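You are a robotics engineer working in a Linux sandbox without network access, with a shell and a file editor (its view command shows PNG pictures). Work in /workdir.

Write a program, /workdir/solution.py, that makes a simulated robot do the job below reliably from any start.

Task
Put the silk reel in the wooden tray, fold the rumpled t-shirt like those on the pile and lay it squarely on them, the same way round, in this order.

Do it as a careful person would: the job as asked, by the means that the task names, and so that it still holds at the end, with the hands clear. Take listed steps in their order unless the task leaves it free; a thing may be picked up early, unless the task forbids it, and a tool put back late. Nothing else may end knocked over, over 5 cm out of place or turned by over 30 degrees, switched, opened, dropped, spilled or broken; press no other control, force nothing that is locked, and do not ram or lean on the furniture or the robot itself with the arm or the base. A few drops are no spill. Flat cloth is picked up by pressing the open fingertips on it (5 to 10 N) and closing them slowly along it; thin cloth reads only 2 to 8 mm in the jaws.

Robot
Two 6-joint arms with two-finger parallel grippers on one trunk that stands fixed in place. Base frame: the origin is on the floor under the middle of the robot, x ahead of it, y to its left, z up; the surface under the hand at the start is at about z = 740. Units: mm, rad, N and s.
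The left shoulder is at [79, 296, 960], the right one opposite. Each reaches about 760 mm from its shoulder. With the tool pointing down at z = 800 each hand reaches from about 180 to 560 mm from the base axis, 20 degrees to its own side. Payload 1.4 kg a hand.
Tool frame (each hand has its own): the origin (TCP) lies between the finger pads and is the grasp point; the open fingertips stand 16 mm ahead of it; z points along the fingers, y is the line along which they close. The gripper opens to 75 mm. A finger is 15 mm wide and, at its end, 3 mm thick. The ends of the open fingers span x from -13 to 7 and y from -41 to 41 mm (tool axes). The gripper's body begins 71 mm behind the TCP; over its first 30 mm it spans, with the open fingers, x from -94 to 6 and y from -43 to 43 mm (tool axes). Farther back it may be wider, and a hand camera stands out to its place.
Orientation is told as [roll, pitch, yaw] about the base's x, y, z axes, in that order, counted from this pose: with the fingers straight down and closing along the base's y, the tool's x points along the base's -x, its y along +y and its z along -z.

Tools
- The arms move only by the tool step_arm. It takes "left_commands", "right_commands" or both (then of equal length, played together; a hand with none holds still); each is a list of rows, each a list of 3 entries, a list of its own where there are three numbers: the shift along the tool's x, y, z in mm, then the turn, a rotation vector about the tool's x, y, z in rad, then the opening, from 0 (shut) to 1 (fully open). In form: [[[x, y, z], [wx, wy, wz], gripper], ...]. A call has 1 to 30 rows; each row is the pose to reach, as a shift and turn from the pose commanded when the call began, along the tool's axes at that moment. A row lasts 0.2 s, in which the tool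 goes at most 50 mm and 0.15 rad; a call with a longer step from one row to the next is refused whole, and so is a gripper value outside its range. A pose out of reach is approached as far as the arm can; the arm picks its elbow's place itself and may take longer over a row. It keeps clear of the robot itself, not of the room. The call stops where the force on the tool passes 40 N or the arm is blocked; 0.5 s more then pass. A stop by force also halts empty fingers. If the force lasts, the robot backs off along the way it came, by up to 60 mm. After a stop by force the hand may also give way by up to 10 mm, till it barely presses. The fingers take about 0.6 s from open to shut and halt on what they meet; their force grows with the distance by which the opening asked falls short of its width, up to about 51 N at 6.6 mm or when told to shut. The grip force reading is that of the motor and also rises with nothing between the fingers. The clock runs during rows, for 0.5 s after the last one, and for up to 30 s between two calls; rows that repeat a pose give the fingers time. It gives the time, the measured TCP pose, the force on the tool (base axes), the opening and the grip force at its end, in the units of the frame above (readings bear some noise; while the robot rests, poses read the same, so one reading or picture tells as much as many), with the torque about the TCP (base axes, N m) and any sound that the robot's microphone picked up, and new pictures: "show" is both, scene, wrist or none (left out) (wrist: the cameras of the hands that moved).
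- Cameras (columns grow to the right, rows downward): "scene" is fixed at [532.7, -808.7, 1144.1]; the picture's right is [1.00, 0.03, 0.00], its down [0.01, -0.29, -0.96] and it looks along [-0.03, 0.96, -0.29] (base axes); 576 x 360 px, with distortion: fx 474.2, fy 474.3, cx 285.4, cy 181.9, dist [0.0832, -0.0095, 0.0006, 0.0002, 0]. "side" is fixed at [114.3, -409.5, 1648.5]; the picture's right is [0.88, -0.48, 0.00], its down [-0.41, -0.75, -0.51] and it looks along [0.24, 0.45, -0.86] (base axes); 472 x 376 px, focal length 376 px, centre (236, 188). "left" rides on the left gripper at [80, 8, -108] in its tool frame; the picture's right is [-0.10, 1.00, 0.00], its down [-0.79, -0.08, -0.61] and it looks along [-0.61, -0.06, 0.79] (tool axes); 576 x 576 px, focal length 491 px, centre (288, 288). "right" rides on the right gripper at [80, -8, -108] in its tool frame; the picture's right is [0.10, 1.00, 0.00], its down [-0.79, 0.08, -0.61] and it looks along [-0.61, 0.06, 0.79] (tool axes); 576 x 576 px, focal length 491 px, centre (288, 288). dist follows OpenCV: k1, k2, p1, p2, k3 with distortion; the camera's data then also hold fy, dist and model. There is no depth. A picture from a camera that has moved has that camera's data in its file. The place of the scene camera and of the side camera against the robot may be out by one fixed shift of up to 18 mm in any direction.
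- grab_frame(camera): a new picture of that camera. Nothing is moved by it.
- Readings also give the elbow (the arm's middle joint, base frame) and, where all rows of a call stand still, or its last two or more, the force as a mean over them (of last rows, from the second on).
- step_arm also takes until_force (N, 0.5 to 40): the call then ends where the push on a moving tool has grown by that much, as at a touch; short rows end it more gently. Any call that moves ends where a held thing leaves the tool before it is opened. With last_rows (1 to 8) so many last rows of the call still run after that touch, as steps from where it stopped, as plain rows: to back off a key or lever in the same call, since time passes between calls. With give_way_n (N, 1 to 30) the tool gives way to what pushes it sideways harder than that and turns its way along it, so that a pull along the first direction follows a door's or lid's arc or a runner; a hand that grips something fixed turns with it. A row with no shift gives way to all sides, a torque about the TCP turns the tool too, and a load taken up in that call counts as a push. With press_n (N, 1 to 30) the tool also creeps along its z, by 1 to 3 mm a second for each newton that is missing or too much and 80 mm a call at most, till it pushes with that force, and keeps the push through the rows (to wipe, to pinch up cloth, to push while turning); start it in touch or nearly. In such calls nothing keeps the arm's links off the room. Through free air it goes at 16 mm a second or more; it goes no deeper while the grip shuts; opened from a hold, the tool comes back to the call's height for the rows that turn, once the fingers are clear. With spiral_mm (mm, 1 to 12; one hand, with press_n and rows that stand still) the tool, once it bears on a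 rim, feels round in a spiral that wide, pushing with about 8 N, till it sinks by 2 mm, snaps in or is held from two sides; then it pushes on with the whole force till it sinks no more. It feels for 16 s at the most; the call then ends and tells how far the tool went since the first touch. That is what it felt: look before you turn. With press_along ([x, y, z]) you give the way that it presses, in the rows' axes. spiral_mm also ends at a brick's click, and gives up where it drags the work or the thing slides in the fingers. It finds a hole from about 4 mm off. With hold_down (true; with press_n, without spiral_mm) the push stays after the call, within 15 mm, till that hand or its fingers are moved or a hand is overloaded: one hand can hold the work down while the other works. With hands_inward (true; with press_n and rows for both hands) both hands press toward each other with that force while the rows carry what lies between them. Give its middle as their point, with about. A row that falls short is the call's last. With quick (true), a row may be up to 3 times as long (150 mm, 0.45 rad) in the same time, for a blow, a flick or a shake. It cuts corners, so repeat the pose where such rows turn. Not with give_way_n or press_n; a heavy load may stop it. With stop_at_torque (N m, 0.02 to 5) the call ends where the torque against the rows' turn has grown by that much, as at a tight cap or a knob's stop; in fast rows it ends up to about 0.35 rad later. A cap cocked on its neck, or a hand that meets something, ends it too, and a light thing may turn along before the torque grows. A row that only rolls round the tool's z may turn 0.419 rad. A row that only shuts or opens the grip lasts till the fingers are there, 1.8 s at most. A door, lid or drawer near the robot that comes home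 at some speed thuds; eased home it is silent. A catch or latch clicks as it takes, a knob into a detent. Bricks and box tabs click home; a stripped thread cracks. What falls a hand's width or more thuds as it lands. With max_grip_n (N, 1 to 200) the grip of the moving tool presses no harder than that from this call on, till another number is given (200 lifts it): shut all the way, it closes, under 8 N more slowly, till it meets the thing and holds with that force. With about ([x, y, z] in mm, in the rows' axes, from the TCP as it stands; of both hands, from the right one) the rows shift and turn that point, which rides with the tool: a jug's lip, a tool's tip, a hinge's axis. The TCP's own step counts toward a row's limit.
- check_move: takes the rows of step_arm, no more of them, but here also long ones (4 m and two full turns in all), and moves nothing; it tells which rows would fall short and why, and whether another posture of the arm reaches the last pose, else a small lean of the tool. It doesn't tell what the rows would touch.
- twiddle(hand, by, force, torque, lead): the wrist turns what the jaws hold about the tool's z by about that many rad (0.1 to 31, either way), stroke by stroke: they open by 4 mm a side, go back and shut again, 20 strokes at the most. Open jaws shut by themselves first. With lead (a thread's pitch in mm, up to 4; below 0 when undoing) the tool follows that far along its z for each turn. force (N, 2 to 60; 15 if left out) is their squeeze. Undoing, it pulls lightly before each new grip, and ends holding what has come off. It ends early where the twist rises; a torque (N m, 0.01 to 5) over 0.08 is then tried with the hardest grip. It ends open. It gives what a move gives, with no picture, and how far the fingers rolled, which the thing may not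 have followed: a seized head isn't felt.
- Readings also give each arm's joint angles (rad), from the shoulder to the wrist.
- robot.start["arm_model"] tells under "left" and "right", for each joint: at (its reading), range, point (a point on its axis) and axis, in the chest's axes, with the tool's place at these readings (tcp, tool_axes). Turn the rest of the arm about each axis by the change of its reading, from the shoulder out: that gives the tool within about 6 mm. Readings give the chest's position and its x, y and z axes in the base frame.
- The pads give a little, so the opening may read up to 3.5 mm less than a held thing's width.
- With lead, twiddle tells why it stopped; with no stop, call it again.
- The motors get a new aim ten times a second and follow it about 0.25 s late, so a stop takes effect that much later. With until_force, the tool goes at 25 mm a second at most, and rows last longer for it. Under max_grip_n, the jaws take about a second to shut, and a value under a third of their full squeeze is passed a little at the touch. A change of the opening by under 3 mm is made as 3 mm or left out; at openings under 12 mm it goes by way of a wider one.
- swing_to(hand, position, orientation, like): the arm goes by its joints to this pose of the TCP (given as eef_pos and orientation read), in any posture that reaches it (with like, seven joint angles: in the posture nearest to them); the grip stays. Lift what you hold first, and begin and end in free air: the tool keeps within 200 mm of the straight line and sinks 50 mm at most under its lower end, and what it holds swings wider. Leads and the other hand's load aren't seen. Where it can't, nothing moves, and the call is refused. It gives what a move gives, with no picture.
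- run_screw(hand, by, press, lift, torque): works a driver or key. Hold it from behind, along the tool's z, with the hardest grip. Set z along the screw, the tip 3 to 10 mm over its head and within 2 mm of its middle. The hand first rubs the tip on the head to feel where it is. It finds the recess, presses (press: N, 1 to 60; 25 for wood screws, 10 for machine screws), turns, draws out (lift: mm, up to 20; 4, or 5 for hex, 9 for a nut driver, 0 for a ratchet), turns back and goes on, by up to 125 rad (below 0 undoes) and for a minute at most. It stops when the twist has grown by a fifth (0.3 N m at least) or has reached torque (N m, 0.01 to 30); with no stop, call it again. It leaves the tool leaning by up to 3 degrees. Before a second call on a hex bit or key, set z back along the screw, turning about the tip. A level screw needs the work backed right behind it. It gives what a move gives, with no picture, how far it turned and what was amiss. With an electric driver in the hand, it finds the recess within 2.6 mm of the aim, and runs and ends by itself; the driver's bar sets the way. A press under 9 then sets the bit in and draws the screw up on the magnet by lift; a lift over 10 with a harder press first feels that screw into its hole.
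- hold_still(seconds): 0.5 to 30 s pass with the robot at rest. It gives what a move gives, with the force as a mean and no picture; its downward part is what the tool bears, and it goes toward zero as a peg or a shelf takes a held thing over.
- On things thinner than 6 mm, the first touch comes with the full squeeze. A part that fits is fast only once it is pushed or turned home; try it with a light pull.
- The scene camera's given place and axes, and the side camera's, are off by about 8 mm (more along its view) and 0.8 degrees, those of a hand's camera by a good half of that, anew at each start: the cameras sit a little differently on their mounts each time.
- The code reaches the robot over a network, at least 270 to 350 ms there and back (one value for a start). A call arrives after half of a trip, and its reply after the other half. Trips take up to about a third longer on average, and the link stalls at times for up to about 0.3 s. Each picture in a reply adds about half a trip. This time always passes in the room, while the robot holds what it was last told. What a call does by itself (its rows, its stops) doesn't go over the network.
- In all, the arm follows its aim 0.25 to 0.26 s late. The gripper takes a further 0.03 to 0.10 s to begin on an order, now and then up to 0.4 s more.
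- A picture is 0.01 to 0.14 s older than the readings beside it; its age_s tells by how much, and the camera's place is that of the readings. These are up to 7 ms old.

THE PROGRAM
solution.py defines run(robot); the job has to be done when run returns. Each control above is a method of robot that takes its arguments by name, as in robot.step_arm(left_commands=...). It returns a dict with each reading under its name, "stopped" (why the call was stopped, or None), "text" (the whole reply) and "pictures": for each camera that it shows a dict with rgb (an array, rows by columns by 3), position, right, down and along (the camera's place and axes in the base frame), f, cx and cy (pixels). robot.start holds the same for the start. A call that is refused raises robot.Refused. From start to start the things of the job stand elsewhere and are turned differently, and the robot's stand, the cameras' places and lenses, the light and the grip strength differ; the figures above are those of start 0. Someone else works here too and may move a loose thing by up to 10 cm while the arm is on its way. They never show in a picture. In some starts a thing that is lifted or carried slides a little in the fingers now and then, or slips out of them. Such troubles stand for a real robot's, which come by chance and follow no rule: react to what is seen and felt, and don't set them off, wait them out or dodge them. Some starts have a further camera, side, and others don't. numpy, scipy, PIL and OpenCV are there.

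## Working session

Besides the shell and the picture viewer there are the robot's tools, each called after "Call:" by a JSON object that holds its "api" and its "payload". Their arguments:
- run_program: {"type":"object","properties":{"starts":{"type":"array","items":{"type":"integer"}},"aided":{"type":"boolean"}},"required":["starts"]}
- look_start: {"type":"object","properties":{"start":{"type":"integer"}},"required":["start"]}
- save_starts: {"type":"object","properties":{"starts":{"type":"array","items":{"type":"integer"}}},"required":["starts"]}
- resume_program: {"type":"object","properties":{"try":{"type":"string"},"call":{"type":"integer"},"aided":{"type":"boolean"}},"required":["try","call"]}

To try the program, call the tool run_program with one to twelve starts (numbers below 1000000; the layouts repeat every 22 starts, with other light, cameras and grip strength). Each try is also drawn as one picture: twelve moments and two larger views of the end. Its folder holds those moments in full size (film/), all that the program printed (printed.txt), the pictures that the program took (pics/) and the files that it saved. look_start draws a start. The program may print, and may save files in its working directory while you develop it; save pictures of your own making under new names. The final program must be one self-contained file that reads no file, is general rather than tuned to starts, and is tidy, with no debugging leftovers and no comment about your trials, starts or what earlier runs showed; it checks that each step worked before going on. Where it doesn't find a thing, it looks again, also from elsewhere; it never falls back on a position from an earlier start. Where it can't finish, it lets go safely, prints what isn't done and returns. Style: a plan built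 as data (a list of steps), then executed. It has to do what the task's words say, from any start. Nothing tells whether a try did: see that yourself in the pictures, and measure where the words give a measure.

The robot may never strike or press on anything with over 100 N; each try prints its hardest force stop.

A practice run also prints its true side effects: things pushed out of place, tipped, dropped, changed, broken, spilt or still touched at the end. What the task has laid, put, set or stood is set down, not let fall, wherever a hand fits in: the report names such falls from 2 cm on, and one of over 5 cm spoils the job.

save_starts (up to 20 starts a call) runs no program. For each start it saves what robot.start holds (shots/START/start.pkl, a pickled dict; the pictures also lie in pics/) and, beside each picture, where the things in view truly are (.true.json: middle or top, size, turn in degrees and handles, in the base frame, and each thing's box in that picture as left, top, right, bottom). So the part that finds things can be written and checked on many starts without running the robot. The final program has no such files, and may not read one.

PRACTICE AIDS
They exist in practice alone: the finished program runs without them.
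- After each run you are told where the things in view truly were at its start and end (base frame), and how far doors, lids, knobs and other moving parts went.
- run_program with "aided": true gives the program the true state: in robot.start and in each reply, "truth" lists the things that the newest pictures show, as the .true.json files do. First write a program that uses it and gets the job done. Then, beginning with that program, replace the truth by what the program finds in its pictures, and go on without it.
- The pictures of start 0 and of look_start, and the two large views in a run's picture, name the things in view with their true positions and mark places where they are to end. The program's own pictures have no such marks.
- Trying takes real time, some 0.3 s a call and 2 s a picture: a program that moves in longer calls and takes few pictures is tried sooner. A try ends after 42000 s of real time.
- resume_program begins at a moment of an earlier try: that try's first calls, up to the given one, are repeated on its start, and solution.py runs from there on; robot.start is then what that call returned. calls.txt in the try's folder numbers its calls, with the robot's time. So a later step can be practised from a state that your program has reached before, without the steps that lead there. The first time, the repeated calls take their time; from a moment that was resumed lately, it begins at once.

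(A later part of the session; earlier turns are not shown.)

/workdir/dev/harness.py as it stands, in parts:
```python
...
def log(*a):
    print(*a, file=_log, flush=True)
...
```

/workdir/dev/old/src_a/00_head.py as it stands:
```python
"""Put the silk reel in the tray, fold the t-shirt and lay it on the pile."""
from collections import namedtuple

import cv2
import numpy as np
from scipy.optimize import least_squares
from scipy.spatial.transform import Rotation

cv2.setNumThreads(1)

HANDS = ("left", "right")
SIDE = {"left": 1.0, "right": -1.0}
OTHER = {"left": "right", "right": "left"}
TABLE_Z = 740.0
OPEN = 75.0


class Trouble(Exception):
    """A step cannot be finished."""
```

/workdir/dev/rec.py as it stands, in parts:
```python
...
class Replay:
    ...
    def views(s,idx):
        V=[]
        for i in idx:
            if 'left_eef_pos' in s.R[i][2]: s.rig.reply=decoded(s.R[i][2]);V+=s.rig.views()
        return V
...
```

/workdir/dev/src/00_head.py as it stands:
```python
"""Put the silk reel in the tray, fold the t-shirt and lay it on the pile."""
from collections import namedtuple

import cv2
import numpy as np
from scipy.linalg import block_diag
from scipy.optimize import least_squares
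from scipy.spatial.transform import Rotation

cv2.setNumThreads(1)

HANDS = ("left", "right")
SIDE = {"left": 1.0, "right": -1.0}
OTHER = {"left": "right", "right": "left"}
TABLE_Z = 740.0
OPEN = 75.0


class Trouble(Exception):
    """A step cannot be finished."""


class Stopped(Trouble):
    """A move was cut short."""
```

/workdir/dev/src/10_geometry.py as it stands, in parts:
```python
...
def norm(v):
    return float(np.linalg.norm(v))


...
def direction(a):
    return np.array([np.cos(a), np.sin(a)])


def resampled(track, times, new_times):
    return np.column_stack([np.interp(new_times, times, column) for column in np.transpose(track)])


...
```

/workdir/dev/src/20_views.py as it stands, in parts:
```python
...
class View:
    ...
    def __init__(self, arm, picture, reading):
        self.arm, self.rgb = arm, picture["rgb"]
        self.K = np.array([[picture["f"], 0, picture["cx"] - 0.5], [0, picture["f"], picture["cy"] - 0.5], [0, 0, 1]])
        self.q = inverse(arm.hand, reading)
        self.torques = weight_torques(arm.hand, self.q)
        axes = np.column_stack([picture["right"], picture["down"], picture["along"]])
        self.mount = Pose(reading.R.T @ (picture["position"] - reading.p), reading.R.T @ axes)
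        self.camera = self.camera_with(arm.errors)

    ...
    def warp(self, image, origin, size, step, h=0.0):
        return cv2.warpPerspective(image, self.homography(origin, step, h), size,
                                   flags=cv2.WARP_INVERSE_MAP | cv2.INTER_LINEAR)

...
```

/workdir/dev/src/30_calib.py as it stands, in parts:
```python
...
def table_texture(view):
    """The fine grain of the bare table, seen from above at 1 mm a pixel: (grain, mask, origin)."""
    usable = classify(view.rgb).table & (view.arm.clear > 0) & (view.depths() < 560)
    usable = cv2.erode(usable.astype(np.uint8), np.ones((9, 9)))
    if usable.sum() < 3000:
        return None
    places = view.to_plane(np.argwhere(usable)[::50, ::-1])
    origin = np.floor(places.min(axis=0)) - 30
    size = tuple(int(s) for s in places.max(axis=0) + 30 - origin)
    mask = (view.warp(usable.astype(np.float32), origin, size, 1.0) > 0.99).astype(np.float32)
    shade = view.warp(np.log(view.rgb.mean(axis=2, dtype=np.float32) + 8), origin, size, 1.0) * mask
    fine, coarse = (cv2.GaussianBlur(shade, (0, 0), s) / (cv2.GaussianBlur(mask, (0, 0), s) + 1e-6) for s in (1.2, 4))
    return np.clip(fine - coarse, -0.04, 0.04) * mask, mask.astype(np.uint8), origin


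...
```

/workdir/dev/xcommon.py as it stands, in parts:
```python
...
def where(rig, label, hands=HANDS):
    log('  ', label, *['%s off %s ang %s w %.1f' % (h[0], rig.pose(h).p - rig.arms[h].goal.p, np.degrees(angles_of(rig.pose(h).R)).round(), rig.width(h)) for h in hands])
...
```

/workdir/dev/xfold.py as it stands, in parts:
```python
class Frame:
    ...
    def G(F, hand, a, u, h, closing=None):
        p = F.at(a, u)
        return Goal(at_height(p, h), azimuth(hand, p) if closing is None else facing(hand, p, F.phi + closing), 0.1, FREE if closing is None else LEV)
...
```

View /workdir/dev/t.png

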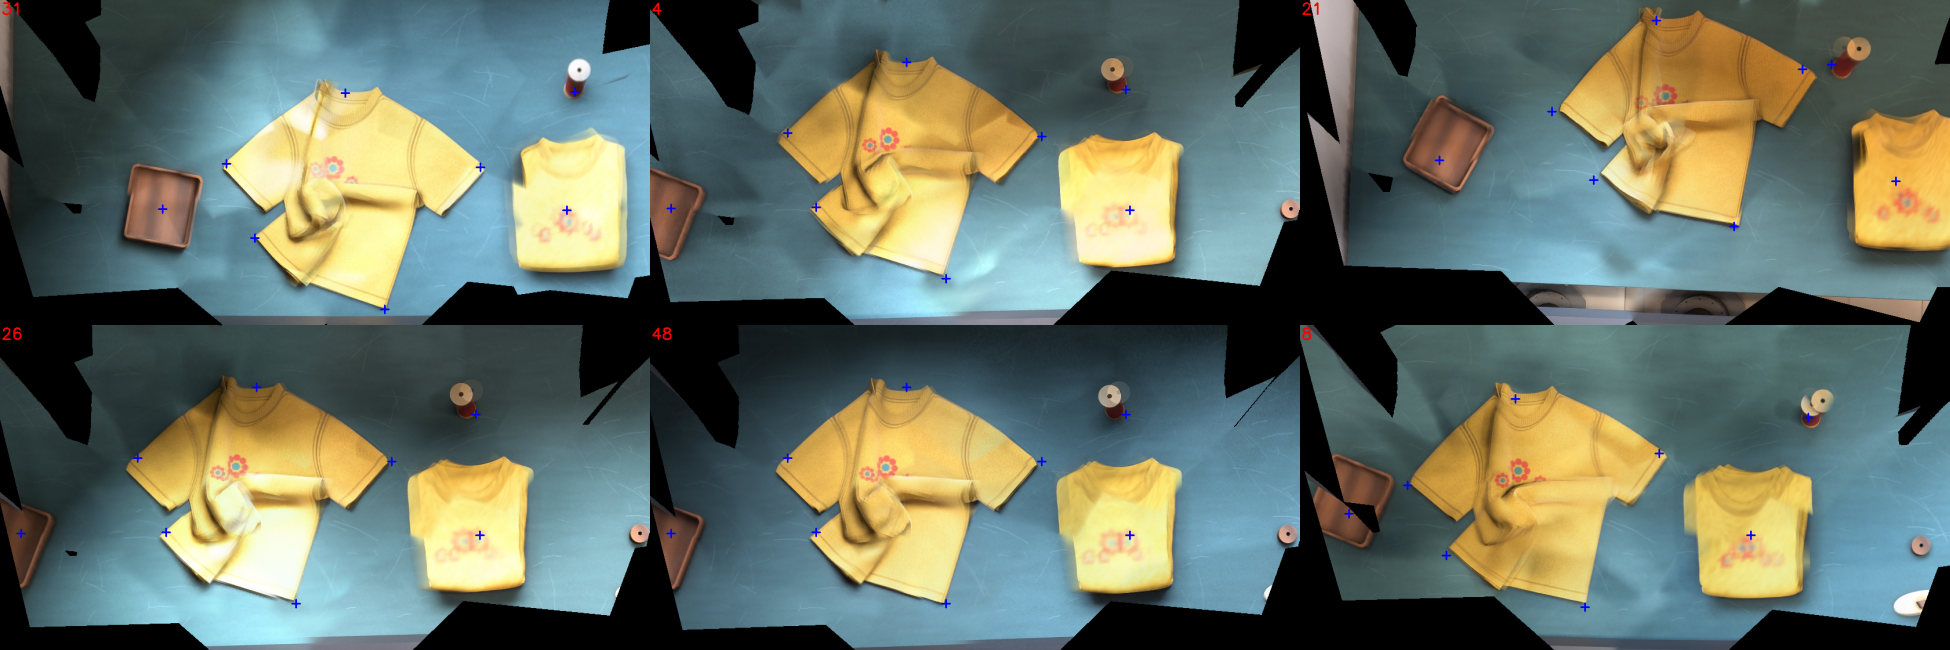

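```bash
cd /workdir/runs; for s in 38 60; do grep -v '^#' 015_start$s/log.txt | grep -B3 'held thing' | head -4 | cut -c1-170; done; cd ../dev; cat > src/50_map.py <<'E'

# ---------------------------------------------------------------- maps of the table

MAP_ORIGIN, MAP_SIZE, MAP_STEP = np.array([100.0, -760.0]), (400, 760), 2.0


def to_cells(xy):
    return (np.asarray(xy, float)[..., :2] - MAP_ORIGIN) / MAP_STEP


def to_places(cells):
    return np.asarray(cells, float) * MAP_STEP + MAP_ORIGIN


def disc(radius):
    size = 2 * int(round(radius / MAP_STEP)) + 1
    return cv2.getStructuringElement(cv2.MORPH_ELLIPSE, (size, size))


def painted(outline):
    mask = np.zeros(MAP_SIZE[::-1], np.uint8)
    cv2.fillPoly(mask, [np.round(to_cells(outline)).astype(np.int32)], 1)
    return mask


def outlines(mask):
    """The outer outlines of a mask's patches, the largest first."""
    found = cv2.findContours(mask.astype(np.uint8), cv2.RETR_EXTERNAL, cv2.CHAIN_APPROX_NONE)[0]
    return [to_places(c[:, 0]) for c in sorted(found, key=cv2.contourArea, reverse=True)]


def area(outline):
    return cv2.contourArea(np.asarray(outline, np.float32))


def clearance(mask):
    """For each cell, how far it lies outside the mask; inside it is negative."""
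    inside, outside = (cv2.distanceTransform(np.uint8(m), cv2.DIST_L2, cv2.DIST_MASK_PRECISE) for m in (mask > 0, mask == 0))
    return (outside - inside + np.where(mask > 0, 0.5, -0.5)) * MAP_STEP


def read_map(layer, places):
    return map_coordinates(layer, np.moveaxis(to_cells(places)[..., ::-1], -1, 0), order=1, mode="nearest")


class TableMap:
    """Several views merged as seen from above, at the level h mm over the table.

    A thing that stands up hides the table behind it from some views, so a sight of bare table counts most."""

    def __init__(self, views, h=2.0):
        votes = np.zeros(MAP_SIZE[::-1] + (4,), np.float32)
        for view in views:
            depths = view.depths(h)
            weight = view.arm.clear * (depths < 900) * (300 / depths) ** 3
            weight[[0, -1]] = weight[:, [0, -1]] = 0
            layers = np.dstack(view.colours) * weight[..., None]
            votes += view.warp(layers.astype(np.float32), MAP_ORIGIN, MAP_SIZE, MAP_STEP, h)
        self.seen = votes.sum(axis=2) > 0
        winner = (votes * [3, 1, 1, 1]).argmax(axis=2)
        self.table, self.cloth, self.wood, self.red = (self.seen & (winner == k) for k in range(4))

    def garments(self):
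        """The outlines of the large patches of cloth, the largest first."""
        solid = cv2.morphologyEx(np.uint8(self.cloth), cv2.MORPH_OPEN, disc(4))
        return [outline for outline in outlines(solid) if area(outline) > 15000]


class Frame:
    """Coordinates on the table: along a heading, and across it to the left."""

    def __init__(self, origin, angle):
        self.origin, self.angle = np.array(origin, float)[:2], angle
        self.along, self.across = self.axes = np.array([direction(angle), direction(angle + np.pi / 2)])

    def at(self, a, u):
        return self.origin + a * self.along + u * self.across

    def placed(self, points):
        return self.origin + np.asarray(points) @ self.axes

    def of(self, points):
        return (np.asarray(points)[..., :2] - self.origin) @ self.axes.T


def dotted(corners, spacing=8.0):
    """Points at even steps along a chain of corners."""
    lengths = np.r_[0, np.cumsum(np.linalg.norm(np.diff(corners, axis=0), axis=1))]
    return resampled(corners, lengths, np.linspace(0, lengths[-1], int(lengths[-1] / spacing) + 1))


def fit_edge(shape, outline, origins, angles):
    """The frame, near one of the origins and angles, that lays a shape on the outline; and the mean miss."""
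    distance, points = clearance(painted(outline)), dotted(shape)
    turns = np.array([points @ Frame((0, 0), angle).axes for angle in angles])
    misses = np.minimum(abs(read_map(distance, origins[:, None, None] + turns)), 20).mean(axis=2)
    i, j = np.unravel_index(misses.argmin(), misses.shape)
    fit = least_squares(lambda x: read_map(distance, Frame(x[:2], x[2]).placed(points)), [*origins[i], angles[j]],
                        loss="soft_l1", f_scale=2, x_scale=[1, 1, 0.01])
    return Frame(fit.x[:2], fit.x[2]), float(abs(fit.fun).mean())
E
sed -i 's/^from scipy.optimize/from scipy.ndimage import map_coordinates\nfrom scipy.optimize/' src/00_head.py
sed -i 's/self.arm, self.rgb = arm, picture\["rgb"\]/self.arm, self.rgb, self.colours = arm, picture["rgb"], classify(picture["rgb"])/' src/20_views.py
sed -i 's/usable = classify(view.rgb).table/usable = view.colours.table/' src/30_calib.py
cat > tside.py <<'E'
from rec import *
import re
SLEEVE=np.array([(108,165),(81,115),(0,0),(-82,62),(-68,90)],float);HEM=np.array([(110,0),(0,0),(0,110)],float)
im=np.full((520,1500,3),255,'u1')
def draw(P,col,x0):
    for a,u in P:
        if 0<=int(260-a*1)<520 and 0<=int(x0-u*1)<1500: im[int(260-a*1),int(x0-u*1)]=col
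rows=[]
for run in ['015_start%d'%s for s in (31,4,21,26,8,16,60)]+['011_start3','011_start37','011_start59']:
    R=Replay(run);pics=[i for i,r in enumerate(R.R) if 'left' in r[2].get('pictures',{})]
    for k,idx in enumerate((pics[:8],pics[8:11])):
        if k and run[:3]!='015': continue
        m=TableMap(R.views(idx));G=m.garments();out=G[0]
        phi=0 if not k else np.radians(float(re.search(r'place (\S+)',open('/workdir/runs/%s/log.txt'%run).read()).group(1)))
        S,e=fit_edge(SLEEVE,out,out[::3],phi+np.radians(np.arange(-40,41,5)))
        near=out[np.linalg.norm(out-S.at(-290,100),axis=1)<110];H,e2=fit_edge(HEM,out,near,S.angle+np.radians(np.arange(-35,36,5)))
        print(run,k,[int(area(g)/1000) for g in G],'sleeve %.0f e %.1f hem'%(np.degrees(S.angle-phi),e),S.of(H.origin).round(),'%.0f e %.1f'%(np.degrees(H.angle-S.angle),e2))
        L=S.of(out);draw((L-[-100,0])*1,(0,0,255*k),(560,1100)[k])
draw(dotted(SLEEVE,4)+[100,0],(0,200,0),560);draw(dotted(SLEEVE,4)+[100,0],(0,200,0),1100)
cv2.imwrite('t.png',im[:,:1150])
E
python3 tside.py
```

```text
   refine B left 5.5
   refine B right 24.5
   B r off [-0.9  1.6 -0. ] ang [24.  5.] w 1.2 l off [-0.4 -1.4 -5.5] ang [40.  8.] w 2.3
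49 step_arm real 69 t 97.7  stopped in row 6 (right hand): the held thing left the tool; the commanded pose is now the measured one {'stopped in row 6 (right hand)': 'the
   refine S left 0.5
   S l off [4.1 5.  0.8] ang [-48.  22.] w 2.0
drag to 232 length 382 hem -203
90 step_arm real 42 t 170.3  stopped in row 6 (right hand): the held thing left the tool; the commanded pose is now the measured one {'stopped in row 6 (right hand)': 'th
015_start31 0 [98, 38] sleeve -3 e 1.6 hem [-252.  159.] -16 e 0.4
015_start31 1 [119] sleeve 6 e 1.6 hem [-330.  127.] -7 e 0.2
015_start4 0 [97, 40] sleeve -2 e 1.8 hem [-250.  159.] -15 e 0.4
015_start4 1 [112] sleeve 8 e 1.3 hem [-320.  138.] -8 e 1.7
015_start21 0 [97, 40] sleeve 5 e 1.6 hem [-248.  162.] -16 e 0.5
015_start21 1 [115] sleeve 3 e 1.4 hem [-322.  115.] -3 e 1.4
015_start26 0 [98, 39] sleeve -1 e 1.8 hem [-246.  161.] -16 e 0.5
015_start26 1 [109] sleeve 14 e 2.0 hem [-315.  160.] -17 e 1.3
015_start8 0 [97, 39] sleeve 3 e 1.4 hem [-249.  155.] -15 e 0.4
015_start8 1 [113] sleeve 7 e 1.0 hem [-313.  150.] -12 e 0.8
015_start16 0 [96, 38] sleeve -2 e 1.4 hem [-247.  157.] -15 e 0.8
015_start16 1 [118] sleeve 4 e 1.8 hem [-327.  117.] -4 e 0.5
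015_start60 0 [96, 38] sleeve -2 e 1.6 hem [-248.  162.] -17 e 0.8
015_start60 1 [113] sleeve 1 e 2.7 hem [-268.   42.] 16 e 0.8
011_start3 0 [98, 38] sleeve 13 e 1.5 hem [-250.  160.] -16 e 0.7
011_start37 0 [97, 38] sleeve -1 e 1.6 hem [-250.  161.] -15 e 0.4
011_start59 0 [97, 36] sleeve -1 e 1.6 hem [-250.  162.] -16 e 0.4
```

```bash
cd /workdir/dev; ls; ls src; wc -l src/* *.py; cat build.sh; cat src/00_head* src/10_geometry*
```

```text
base0.py
bot1.py
build.sh
cal0.py
cal1.py
cal2.py
col.pkl
col.py
exp1.py
exp10.py
exp11.py
exp12.py
exp13.py
exp14.py
exp2.py
exp3.py
exp4.py
exp5.py
exp6.py
exp7.py
exp8.py
exp9.py
fake.py
fitcol.py
fitcol2.py
fitcol3.py
geo.pkl
geo0.pkl
geo1.pkl
harness.py
kin0.py
kp.py
layouts.json
m_005_start2.pkl
m_005_start3.pkl
m_005_start37.pkl
m_005_start9.pkl
mktruth.py
mm.py
mont.py
old
queue.txt
rec.py
room.py
scene0.png
scene1.png
show.py
side0.png
side1.png
src
summ.py
t.png
t2.png
t_005_start2.png
t_005_start3.png
t_005_start37.png
t_005_start9.png
tc.py
tcal.py
tfail.py
tfail2.py
tfail3.py
tgeo.py
tgeo2.py
tips.py
tk.py
tplace.py
tplan.py
tpost.py
tsag.py
tside.py
vis.py
w.png
xcommon.py
xfold.py
xgrip.py
xres.py
zs.py
00_head.py
10_geometry.py
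12_paths.py
20_views.py
30_calib.py
40_rig.py
50_map.py
    26 src/00_head.py
   129 src/10_geometry.py
   140 src/12_paths.py
    66 src/20_views.py
   134 src/30_calib.py
   149 src/40_rig.py
   100 src/50_map.py
    33 base0.py
    62 bot1.py
     8 cal0.py
   105 cal1.py
    12 cal2.py
    24 col.py
    41 exp1.py
   101 exp10.py
   148 exp11.py
    88 exp12.py
    82 exp13.py
    27 exp14.py
    15 exp2.py
    14 exp3.py
    58 exp4.py
    54 exp5.py
    51 exp6.py
    27 exp7.py
    45 exp8.py
    47 exp9.py
    48 fake.py
    16 fitcol.py
    38 fitcol2.py
    16 fitcol3.py
    50 harness.py
    19 kin0.py
    14 kp.py
    10 mktruth.py
    12 mm.py
    15 mont.py
    35 rec.py
     9 room.py
    15 show.py
    13 summ.py
    16 tc.py
    18 tcal.py
    13 tfail.py
    24 tfail2.py
    26 tfail3.py
    18 tgeo.py
    17 tgeo2.py
    25 tips.py
    20 tk.py
     7 tplace.py
    32 tplan.py
    20 tpost.py
    18 tsag.py
    20 tside.py
    23 vis.py
   131 xcommon.py
    56 xfold.py
    46 xgrip.py
    14 xres.py
    13 zs.py
  2653 total
#!/bin/bash
# usage: build.sh [experiment files...]; without any, the final program
cd /workdir/dev
if [ $# -eq 0 ]; then cat src/*.py > ../solution.py; else cat src/*.py harness.py "$@" > ../solution.py; fi
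python3 -c "import ast;ast.parse(open('/workdir/solution.py').read())"
"""Put the silk reel in the tray, fold the t-shirt and lay it on the pile."""
from collections import namedtuple

import cv2
import numpy as np
from scipy.linalg import block_diag
from scipy.ndimage import map_coordinates
from scipy.optimize import least_squares
from scipy.spatial.transform import Rotation

cv2.setNumThreads(1)

HANDS = ("left", "right")
SIDE = {"left": 1.0, "right": -1.0}
OTHER = {"left": "right", "right": "left"}
TABLE_Z = 740.0
OPEN = 75.0


class Trouble(Exception):
    """A step cannot be finished."""


class Stopped(Trouble):
    """A move was cut short."""


# ---------------------------------------------------------------- geometry and kinematics

Pose = namedtuple("Pose", "p R")
DOWN = np.diag([-1.0, 1.0, -1.0])
TIP = np.array([-2.0, 0.0, 16.0])            # middle between the fingertips, from the TCP in tool axes
WRIST_TO_TIP = TIP + [44.0, 0.0, 166.3]
UPPER_ARM, FOREARM = 264.0, np.hypot(245.0, 60.0)
LINK_OFFSETS = np.array([(0, 0, 0), (20, 0, 0), (0, 0, UPPER_ARM), (245, 0, 60), (0, 0, -74), (0, 0, 0)])
JOINT_AXES = (2, 1, 1, 1, 0, 2)
JOINT_ZEROS = np.array([0, 0, -np.pi / 2, -np.pi / 2, 0, 0])
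JOINT_LOW = np.array([-2.55, -1.50, 0.30, -1.55, -1.55, -2.07])
JOINT_HIGH = np.array([2.55, 2.02, 3.02, 1.55, 1.55, 2.07])


def turned(axis, angle):
    """The turn about a base axis (0, 1 or 2), for one angle or an array of them."""
    i, j = (axis + 1) % 3, (axis + 2) % 3
    R = np.zeros(np.shape(angle) + (3, 3))
    R[..., axis, axis] = 1
    R[..., i, i] = R[..., j, j] = np.cos(angle)
    R[..., j, i], R[..., i, j] = np.sin(angle), -np.sin(angle)
    return R


def rotvec(R):
    return Rotation.from_matrix(R).as_rotvec()


def norm(v):
    return float(np.linalg.norm(v))


def unit(v):
    return np.asarray(v, float) / max(norm(v), 1e-9)


def wrap(a):
    return (a + np.pi) % (2 * np.pi) - np.pi


def heading(v):
    return np.arctan2(np.asarray(v)[..., 1], np.asarray(v)[..., 0])


def direction(a):
    return np.array([np.cos(a), np.sin(a)])


def resampled(track, times, new_times):
    return np.column_stack([np.interp(new_times, times, column) for column in np.transpose(track)])


def at_height(xy, h):
    """The point h mm over the table at xy."""
    return np.array([xy[0], xy[1], TABLE_Z + h])


def shoulder(hand):
    return np.array([60.0, 300.0 * SIDE[hand], 960.0])


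def azimuth(hand, p):
    return heading(np.asarray(p)[:2] - shoulder(hand)[:2])


def reach(hand, p):
    return norm(np.asarray(p)[:2] - shoulder(hand)[:2])


def attitude(yaw, tilt=0.0):
    """Fingers down, the camera facing along yaw, then the fingertips swung out that way by tilt."""
    return turned(2, yaw) @ turned(1, -np.asarray(tilt)) @ DOWN


def angles_of(R):
    """The yaw and the tilt of an attitude."""
    yaw = wrap(heading(R[:, 1]) - np.pi / 2)
    return yaw, np.arctan2(R[:2, 2] @ direction(yaw), -R[2, 2])


def forward(hand, q):
    """The fingertips' pose at joint angles q (one set or many), with each link's origin and axes."""
    p, R = shoulder(hand) + np.zeros(q.shape[:-1] + (3,)), np.eye(3)
    origins, frames = [], []
    for joint, axis in enumerate(JOINT_AXES):
        p = p + R @ LINK_OFFSETS[joint]
        R = R @ turned(axis, q[..., joint] + JOINT_ZEROS[joint])
        origins.append(p)
        frames.append(R)
    return Pose(p + R @ DOWN @ WRIST_TO_TIP, R @ DOWN), origins, frames


def inverse(hand, pose):
    """The joint angles for a fingertip pose; a pose too far away gives a stretched arm."""
    w = pose.p - pose.R @ WRIST_TO_TIP - shoulder(hand)
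    swing = heading(w)
    A = turned(2, -swing) @ pose.R
    lean = np.arcsin(np.clip(A[1, 2], -1, 1))
    pitch = np.arctan2(-A[0, 2], -A[2, 2])
    G = turned(0, -lean) @ turned(1, -pitch) @ A @ DOWN
    r, z = np.hypot(w[0], w[1]) - 20 + 74 * np.sin(pitch), w[2] + 74 * np.cos(pitch)
    bend = np.arccos(np.clip((r * r + z * z - UPPER_ARM ** 2 - FOREARM ** 2) / (2 * UPPER_ARM * FOREARM), -1, 1))
    lift = np.arctan2(r, z) - np.arctan2(FOREARM * np.sin(bend), UPPER_ARM + FOREARM * np.cos(bend))
    elbow = bend + np.arctan2(60, 245)
    return np.array([swing, lift, elbow, pitch + np.pi - lift - elbow, lean, heading(G[:, 0])])


def load_torques(origins, frames, point, weight):
    """The torque (N m) about each joint of a weight (N) that hangs at a point."""
    torques = []
    for origin, frame, axis in zip(origins, frames, JOINT_AXES):
        lever = point - origin
        torques.append(lever[..., 0] * frame[..., 1, axis] - lever[..., 1] * frame[..., 0, axis])
    return 1e-3 * weight * np.stack(torques, axis=-1)


def weight_torques(hand, q):
    """The torque of the arm's own weight about each joint."""
    tool, origins, frames = forward(hand, q)
    parts = ((11.8, (origins[1] + origins[2]) / 2, 1), (9.8, (origins[2] + origins[3]) / 2, 2),
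             (13.7, origins[4] + 60 * tool.R[..., 2], 4))
    return sum(load_torques(origins, frames, centre, weight) * (np.arange(6) <= last) for weight, centre, last in parts)


def bent(q, torques, errors):
    """The angles at which the links truly stand when the joints read q."""
    return q + errors[:6] + torques * [0, errors[6], errors[7], errors[8], errors[8], 0]
```

```bash
cd /workdir/dev; cat src/12_paths* src/20_views*
```

```text
# ---------------------------------------------------------------- planning the way of both arms
# A goal is a place for the fingertips with a wished yaw, tilt and roll (the left fingertip higher than the right).
# Its slack tells how much each may be missed: mm across, mm in height, and rad of yaw, tilt and roll.

Goal = namedtuple("Goal", "p yaw tilt slack roll", defaults=(0.0,))
ROAM, LOOK = (60, 12, 2.0, 1.5, 2.0), (8, 8, 0.08, 0.05, 0.2)
CARRY, LEVEL = (0.7, 0.7, 0.5, 0.6, 1.0), (0.5, 0.5, 0.2, 0.3, 0.01)
KNOT_SPACING, JOINT_STEP, WRIST_TURN = 35.0, 0.3, 1.85
PLATFORM_FRONT, PLATFORM_Z, PLATFORM_HALF = 165.0, 845.5, 26.5

# An arm as balls (link, x, y, z, radius): the hand with its camera, the wrist, the forearm and the upper arm.
BALLS = np.array([(5, -36, 0, -146, 24), (5, -39, 42, -91, 14), (5, -39, -42, -91, 14), (5, 41, 48, -98, 20),
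                  (5, 41, -48, -98, 20), (5, 0, 0, -51, 32), (5, 0, 0, 0, 34), (5, -64, 0, -53, 10),
                  (5, -122, 0, -44, 18), (4, 55, 0, 0, 38), (4, 106, 0, 0, 42), (3, 0, 0, 0, 44)]
                 + [(2, x, 0, 60, 36) for x in (200, 155, 110, 65, 20)]
                 + [(1, 0, 0, z, 45) for z in (50, 105, 160, 215)] + [(2, 0, 0, 0, 56)], float)
RADII = BALLS[:, 4]
HAND_PART, UPPER_PART = slice(1, 10), slice(17, 21)


def ball_centres(hand, q):
    _, origins, frames = forward(hand, q)
    return np.stack([origins[int(ball[0])] + frames[int(ball[0])] @ ball[1:4] for ball in BALLS], axis=-2)


def ball_gaps(a, b, radii_a, radii_b):
    """For each ball of a, the gap to the nearest ball of b."""
    squares = (a * a).sum(axis=-1)[..., None] + (b * b).sum(axis=-1)[..., None, :] - 2 * a @ b.swapaxes(-1, -2)
    return (np.sqrt(np.maximum(squares, 1e-6)) - radii_b).min(axis=-1) - radii_a


def crowding(room, wanted, scale):
    return (np.maximum(wanted - room, 0) / scale) ** 2


def shortcomings(arms, q, goals, margin):
    """How badly the joint angles (..., knot, hand, joint) miss the goals or crowd joint ends and obstacles."""
    terms, centres = [], []
    for index, hand in enumerate(HANDS):
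        own, goal = q[..., index, :], goals[hand]
        tip = arms[hand].true_pose(own)
        terms += [(tip.p - goal.p) / goal.slack[:, [0, 0, 1]],
                  (wrap(heading(tip.R[..., 1]) - np.pi / 2 - goal.yaw) / goal.slack[:, 2])[..., None],
                  (tip.R[..., 2] - attitude(goal.yaw, goal.tilt)[..., 2]) / goal.slack[:, 3:4],
                  ((tip.R[..., 2, 1] - goal.roll) / goal.slack[:, 4])[..., None],
                  crowding(np.minimum(own - JOINT_LOW, JOINT_HIGH - own), 0.14 + margin / 300, 0.035),
                  crowding(own[..., 2:3], 0.9, 0.4)]
        centres.append(ball_centres(hand, own))
        near, radii = centres[-1][..., HAND_PART, :], RADII[HAND_PART]
        ahead, beside = near[..., 0] - PLATFORM_FRONT, abs(near[..., 2] - PLATFORM_Z) - PLATFORM_HALF
        to_platform = np.hypot(np.maximum(ahead, 0), np.maximum(beside, 0)) + np.minimum(np.maximum(ahead, beside), 0)
        to_arm = ball_gaps(near, centres[-1][..., UPPER_PART, :], radii, RADII[UPPER_PART])
        terms += [crowding(gap, wanted + margin, scale) for gap, wanted, scale in
                  ((to_platform - radii, 24, 7), (to_arm, 30, 10), (near[..., 2] - radii - TABLE_Z, 40, 10))]
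    apart = 40 + margin + 0.4 * np.maximum(*(goals[hand].slack[:, :1] for hand in HANDS))
    return np.concatenate(terms + [crowding(ball_gaps(*centres, RADII, RADII), apart, 10)], axis=-1)


def within_turn(hand, goal):
    """The goal with no more of its yaw than the wrist can give."""
    outward = azimuth(hand, goal.p)
    return goal._replace(yaw=np.clip(goal.yaw, outward - WRIST_TURN, outward + WRIST_TURN))


def knots_through(arms, stations, way):
    """Goals at short steps from where the hands are through the stations; a hand left out stays."""
    last = {hand: arms[hand].goal for hand in HANDS}
    knots = {hand: [] for hand in HANDS}
    for station in stations:
        ends = {hand: within_turn(hand, station.get(hand, last[hand])) for hand in HANDS}
        count = max(int(norm(ends[hand].p - last[hand].p) / KNOT_SPACING + abs(ends[hand].yaw - last[hand].yaw) / 0.4)
                    for hand in HANDS) + 1
        for hand in HANDS:
            a, b = last[hand], ends[hand]
            for s in np.arange(1, count + 1) / count:
                slack = way if way and s < 1 and hand in station else b.slack
                knots[hand].append(Goal(*(u + (v - u) * s for u, v in zip(a[:3], b[:3])), slack, b.roll))
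        last = ends
    return knots


def first_guess(hand, goal):
    """Joint angles for a goal, with the fingers swung outward as far as reach demands."""
    outward = azimuth(hand, goal.p)
    for swing in np.arange(0, 1.6, 0.1):
        R = turned(2, outward) @ turned(1, -swing) @ turned(2, -outward) @ attitude(goal.yaw, goal.tilt)
        q = inverse(hand, Pose(goal.p, R))
        if q[2] > 0.7 and q[3] < 1.45:
            break
    return np.clip(q, JOINT_LOW + 0.2, JOINT_HIGH - 0.1)


def smooth_path(arms, knots, margin=0.0):
    """The joint angles (knot, hand, joint) that best meet the knots on a smooth way from the present ones."""
    goals = {hand: Goal(*map(np.array, zip(*knots[hand]))) for hand in HANDS}
    q = np.array([[first_guess(hand, goal) for goal in knots[hand]] for hand in HANDS]).swapaxes(0, 1)
    start, count = np.array([[arms[hand].q for hand in HANDS]]), len(q)
    steps = np.kron(np.eye(count) - np.eye(count, k=-1), np.eye(12)) / JOINT_STEP
    stiffness, nudges = steps.T @ steps, 1e-5 * np.eye(13, 12, k=-1).reshape(13, 1, 2, 6)

    def cost(path):
        return np.sum(shortcomings(arms, path, goals, margin) ** 2) + np.sum((steps @ (path - start).ravel()) ** 2)

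    best, damping = cost(q), 30.0
    for _ in range(60):
        misses = shortcomings(arms, q + nudges, goals, margin)
        slopes = (misses[1:] - misses[0]).swapaxes(0, 1) / 1e-5
        curvature = block_diag(*(slopes @ slopes.swapaxes(1, 2))) + stiffness
        gradient = (slopes @ misses[0][..., None]).ravel() + stiffness @ (q - start).ravel()
        while damping < 1e8:
            trial = q - np.linalg.solve(curvature + damping * np.eye(q.size), gradient).reshape(q.shape)
            if cost(trial) < best:
                break
            damping *= 4
        else:
            break
        gain, q, damping = best - cost(trial), trial, damping / 3
        best -= gain
        if gain < 0.002 * count and damping < 100:
            break
    return q


def strains(arms, stations):
    """For each of many stations, how badly the best posture of both arms meets it."""
    goals = {hand: Goal(*map(np.array, zip(*(station[hand] for station in stations)))) for hand in HANDS}
    q = np.array([[first_guess(hand, station[hand]) for hand in HANDS] for station in stations])
    nudges, damping = 1e-5 * np.eye(13, 12, k=-1).reshape(13, 1, 2, 6), np.full(len(q), 30.0)
    best = np.sum(shortcomings(arms, q, goals, 0) ** 2, axis=1)
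    for _ in range(14):
        misses = shortcomings(arms, q + nudges, goals, 0)
        slopes = (misses[1:] - misses[0]).swapaxes(0, 1) / 1e-5
        curvature = slopes @ slopes.swapaxes(1, 2) + damping[:, None, None] * np.eye(12)
        trial = q - np.linalg.solve(curvature, slopes @ misses[0][..., None]).reshape(q.shape)
        cost = np.sum(shortcomings(arms, trial, goals, 0) ** 2, axis=1)
        better = cost < best
        q[better], best[better] = trial[better], cost[better]
        damping *= np.where(better, 0.4, 8)
    return best

# ---------------------------------------------------------------- pictures

CLEAR_OF_GRIPPER = [(0, 0), (575, 0), (575, 290), (450, 165), (385, 165), (385, 380),
                    (205, 380), (205, 165), (130, 165), (0, 300)]
Colours = namedtuple("Colours", "table cloth wood red")


def classify(rgb):
    """Sorts the pixels by colour into green table, yellow cloth, brown wood and red."""
    r, g, b = cv2.split(cv2.GaussianBlur(rgb, (0, 0), 1.0).astype(np.float32) + 4)
    redness, yellowness = np.log(r / g), np.log(g / b)
    glaring = (g > 245) & (r > 245) & (yellowness > 0.04)
    return Colours(table=(redness < -0.07) & (yellowness < 0.2),
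                   cloth=(redness > -0.1) & (yellowness > np.maximum(0.18, 0.1 + 1.25 * redness)) | glaring,
                   wood=(redness > 0.16) & (redness < 0.7) & (yellowness > 0.03) & (yellowness < 1.15 * redness),
                   red=(redness > 0.42) & (yellowness < 0.6 * redness))


class View:
    """A picture from a hand's camera, with the arm's readings at that moment."""

    def __init__(self, arm, picture, reading):
        self.arm, self.rgb, self.colours = arm, picture["rgb"], classify(picture["rgb"])
        self.K = np.array([[picture["f"], 0, picture["cx"] - 0.5], [0, picture["f"], picture["cy"] - 0.5], [0, 0, 1]])
        self.q = inverse(arm.hand, reading)
        self.torques = weight_torques(arm.hand, self.q)
        axes = np.column_stack([picture["right"], picture["down"], picture["along"]])
        self.mount = Pose(reading.R.T @ (picture["position"] - reading.p), reading.R.T @ axes)
        self.camera = self.camera_with(arm.errors)

    def camera_with(self, errors):
        tool = forward(self.arm.hand, bent(self.q, self.torques, errors))[0]
        mount = remounted(self.mount, errors)
        return Pose(tool.p + tool.R @ mount.p, tool.R @ mount.R)

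    def rays(self, pixels):
        pixels = np.asarray(pixels, float).reshape(-1, 2)
        return np.column_stack([pixels, np.ones(len(pixels))]) @ np.linalg.inv(self.K).T

    def to_plane(self, pixels, h=0.0):
        """Where the pixels lie if they show something h mm over the table."""
        d = self.rays(pixels) @ self.camera.R.T
        return self.camera.p[:2] + d[:, :2] * ((TABLE_Z + h - self.camera.p[2]) / np.minimum(d[:, 2:], -1e-3))

    def project(self, points):
        u = (np.asarray(points, float).reshape(-1, 3) - self.camera.p) @ self.camera.R @ self.K.T
        return u[:, :2] / np.maximum(u[:, 2:], 1e-3)

    def homography(self, origin, step, h=0.0):
        """From a grid over the table (columns along x, rows along y) to the picture."""
        c = self.camera.p
        return self.K @ self.camera.R.T @ np.array([[step, 0, origin[0] - c[0]], [0, step, origin[1] - c[1]],
                                                    [0, 0, TABLE_Z + h - c[2]]])

    def warp(self, image, origin, size, step, h=0.0):
        return cv2.warpPerspective(image, self.homography(origin, step, h), size,
                                   flags=cv2.WARP_INVERSE_MAP | cv2.INTER_LINEAR)

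    def depths(self, h=0.0):
        """For each pixel, how far ahead of the camera the level h mm over the table lies."""
        a = self.camera.R[2] @ np.linalg.inv(self.K)
        rows, columns = np.ogrid[:self.rgb.shape[0], :self.rgb.shape[1]]
        slope = np.minimum(a[0] * columns + a[1] * rows + a[2], -1e-3)
        return ((TABLE_Z + h - self.camera.p[2]) / slope).astype(np.float32)
```

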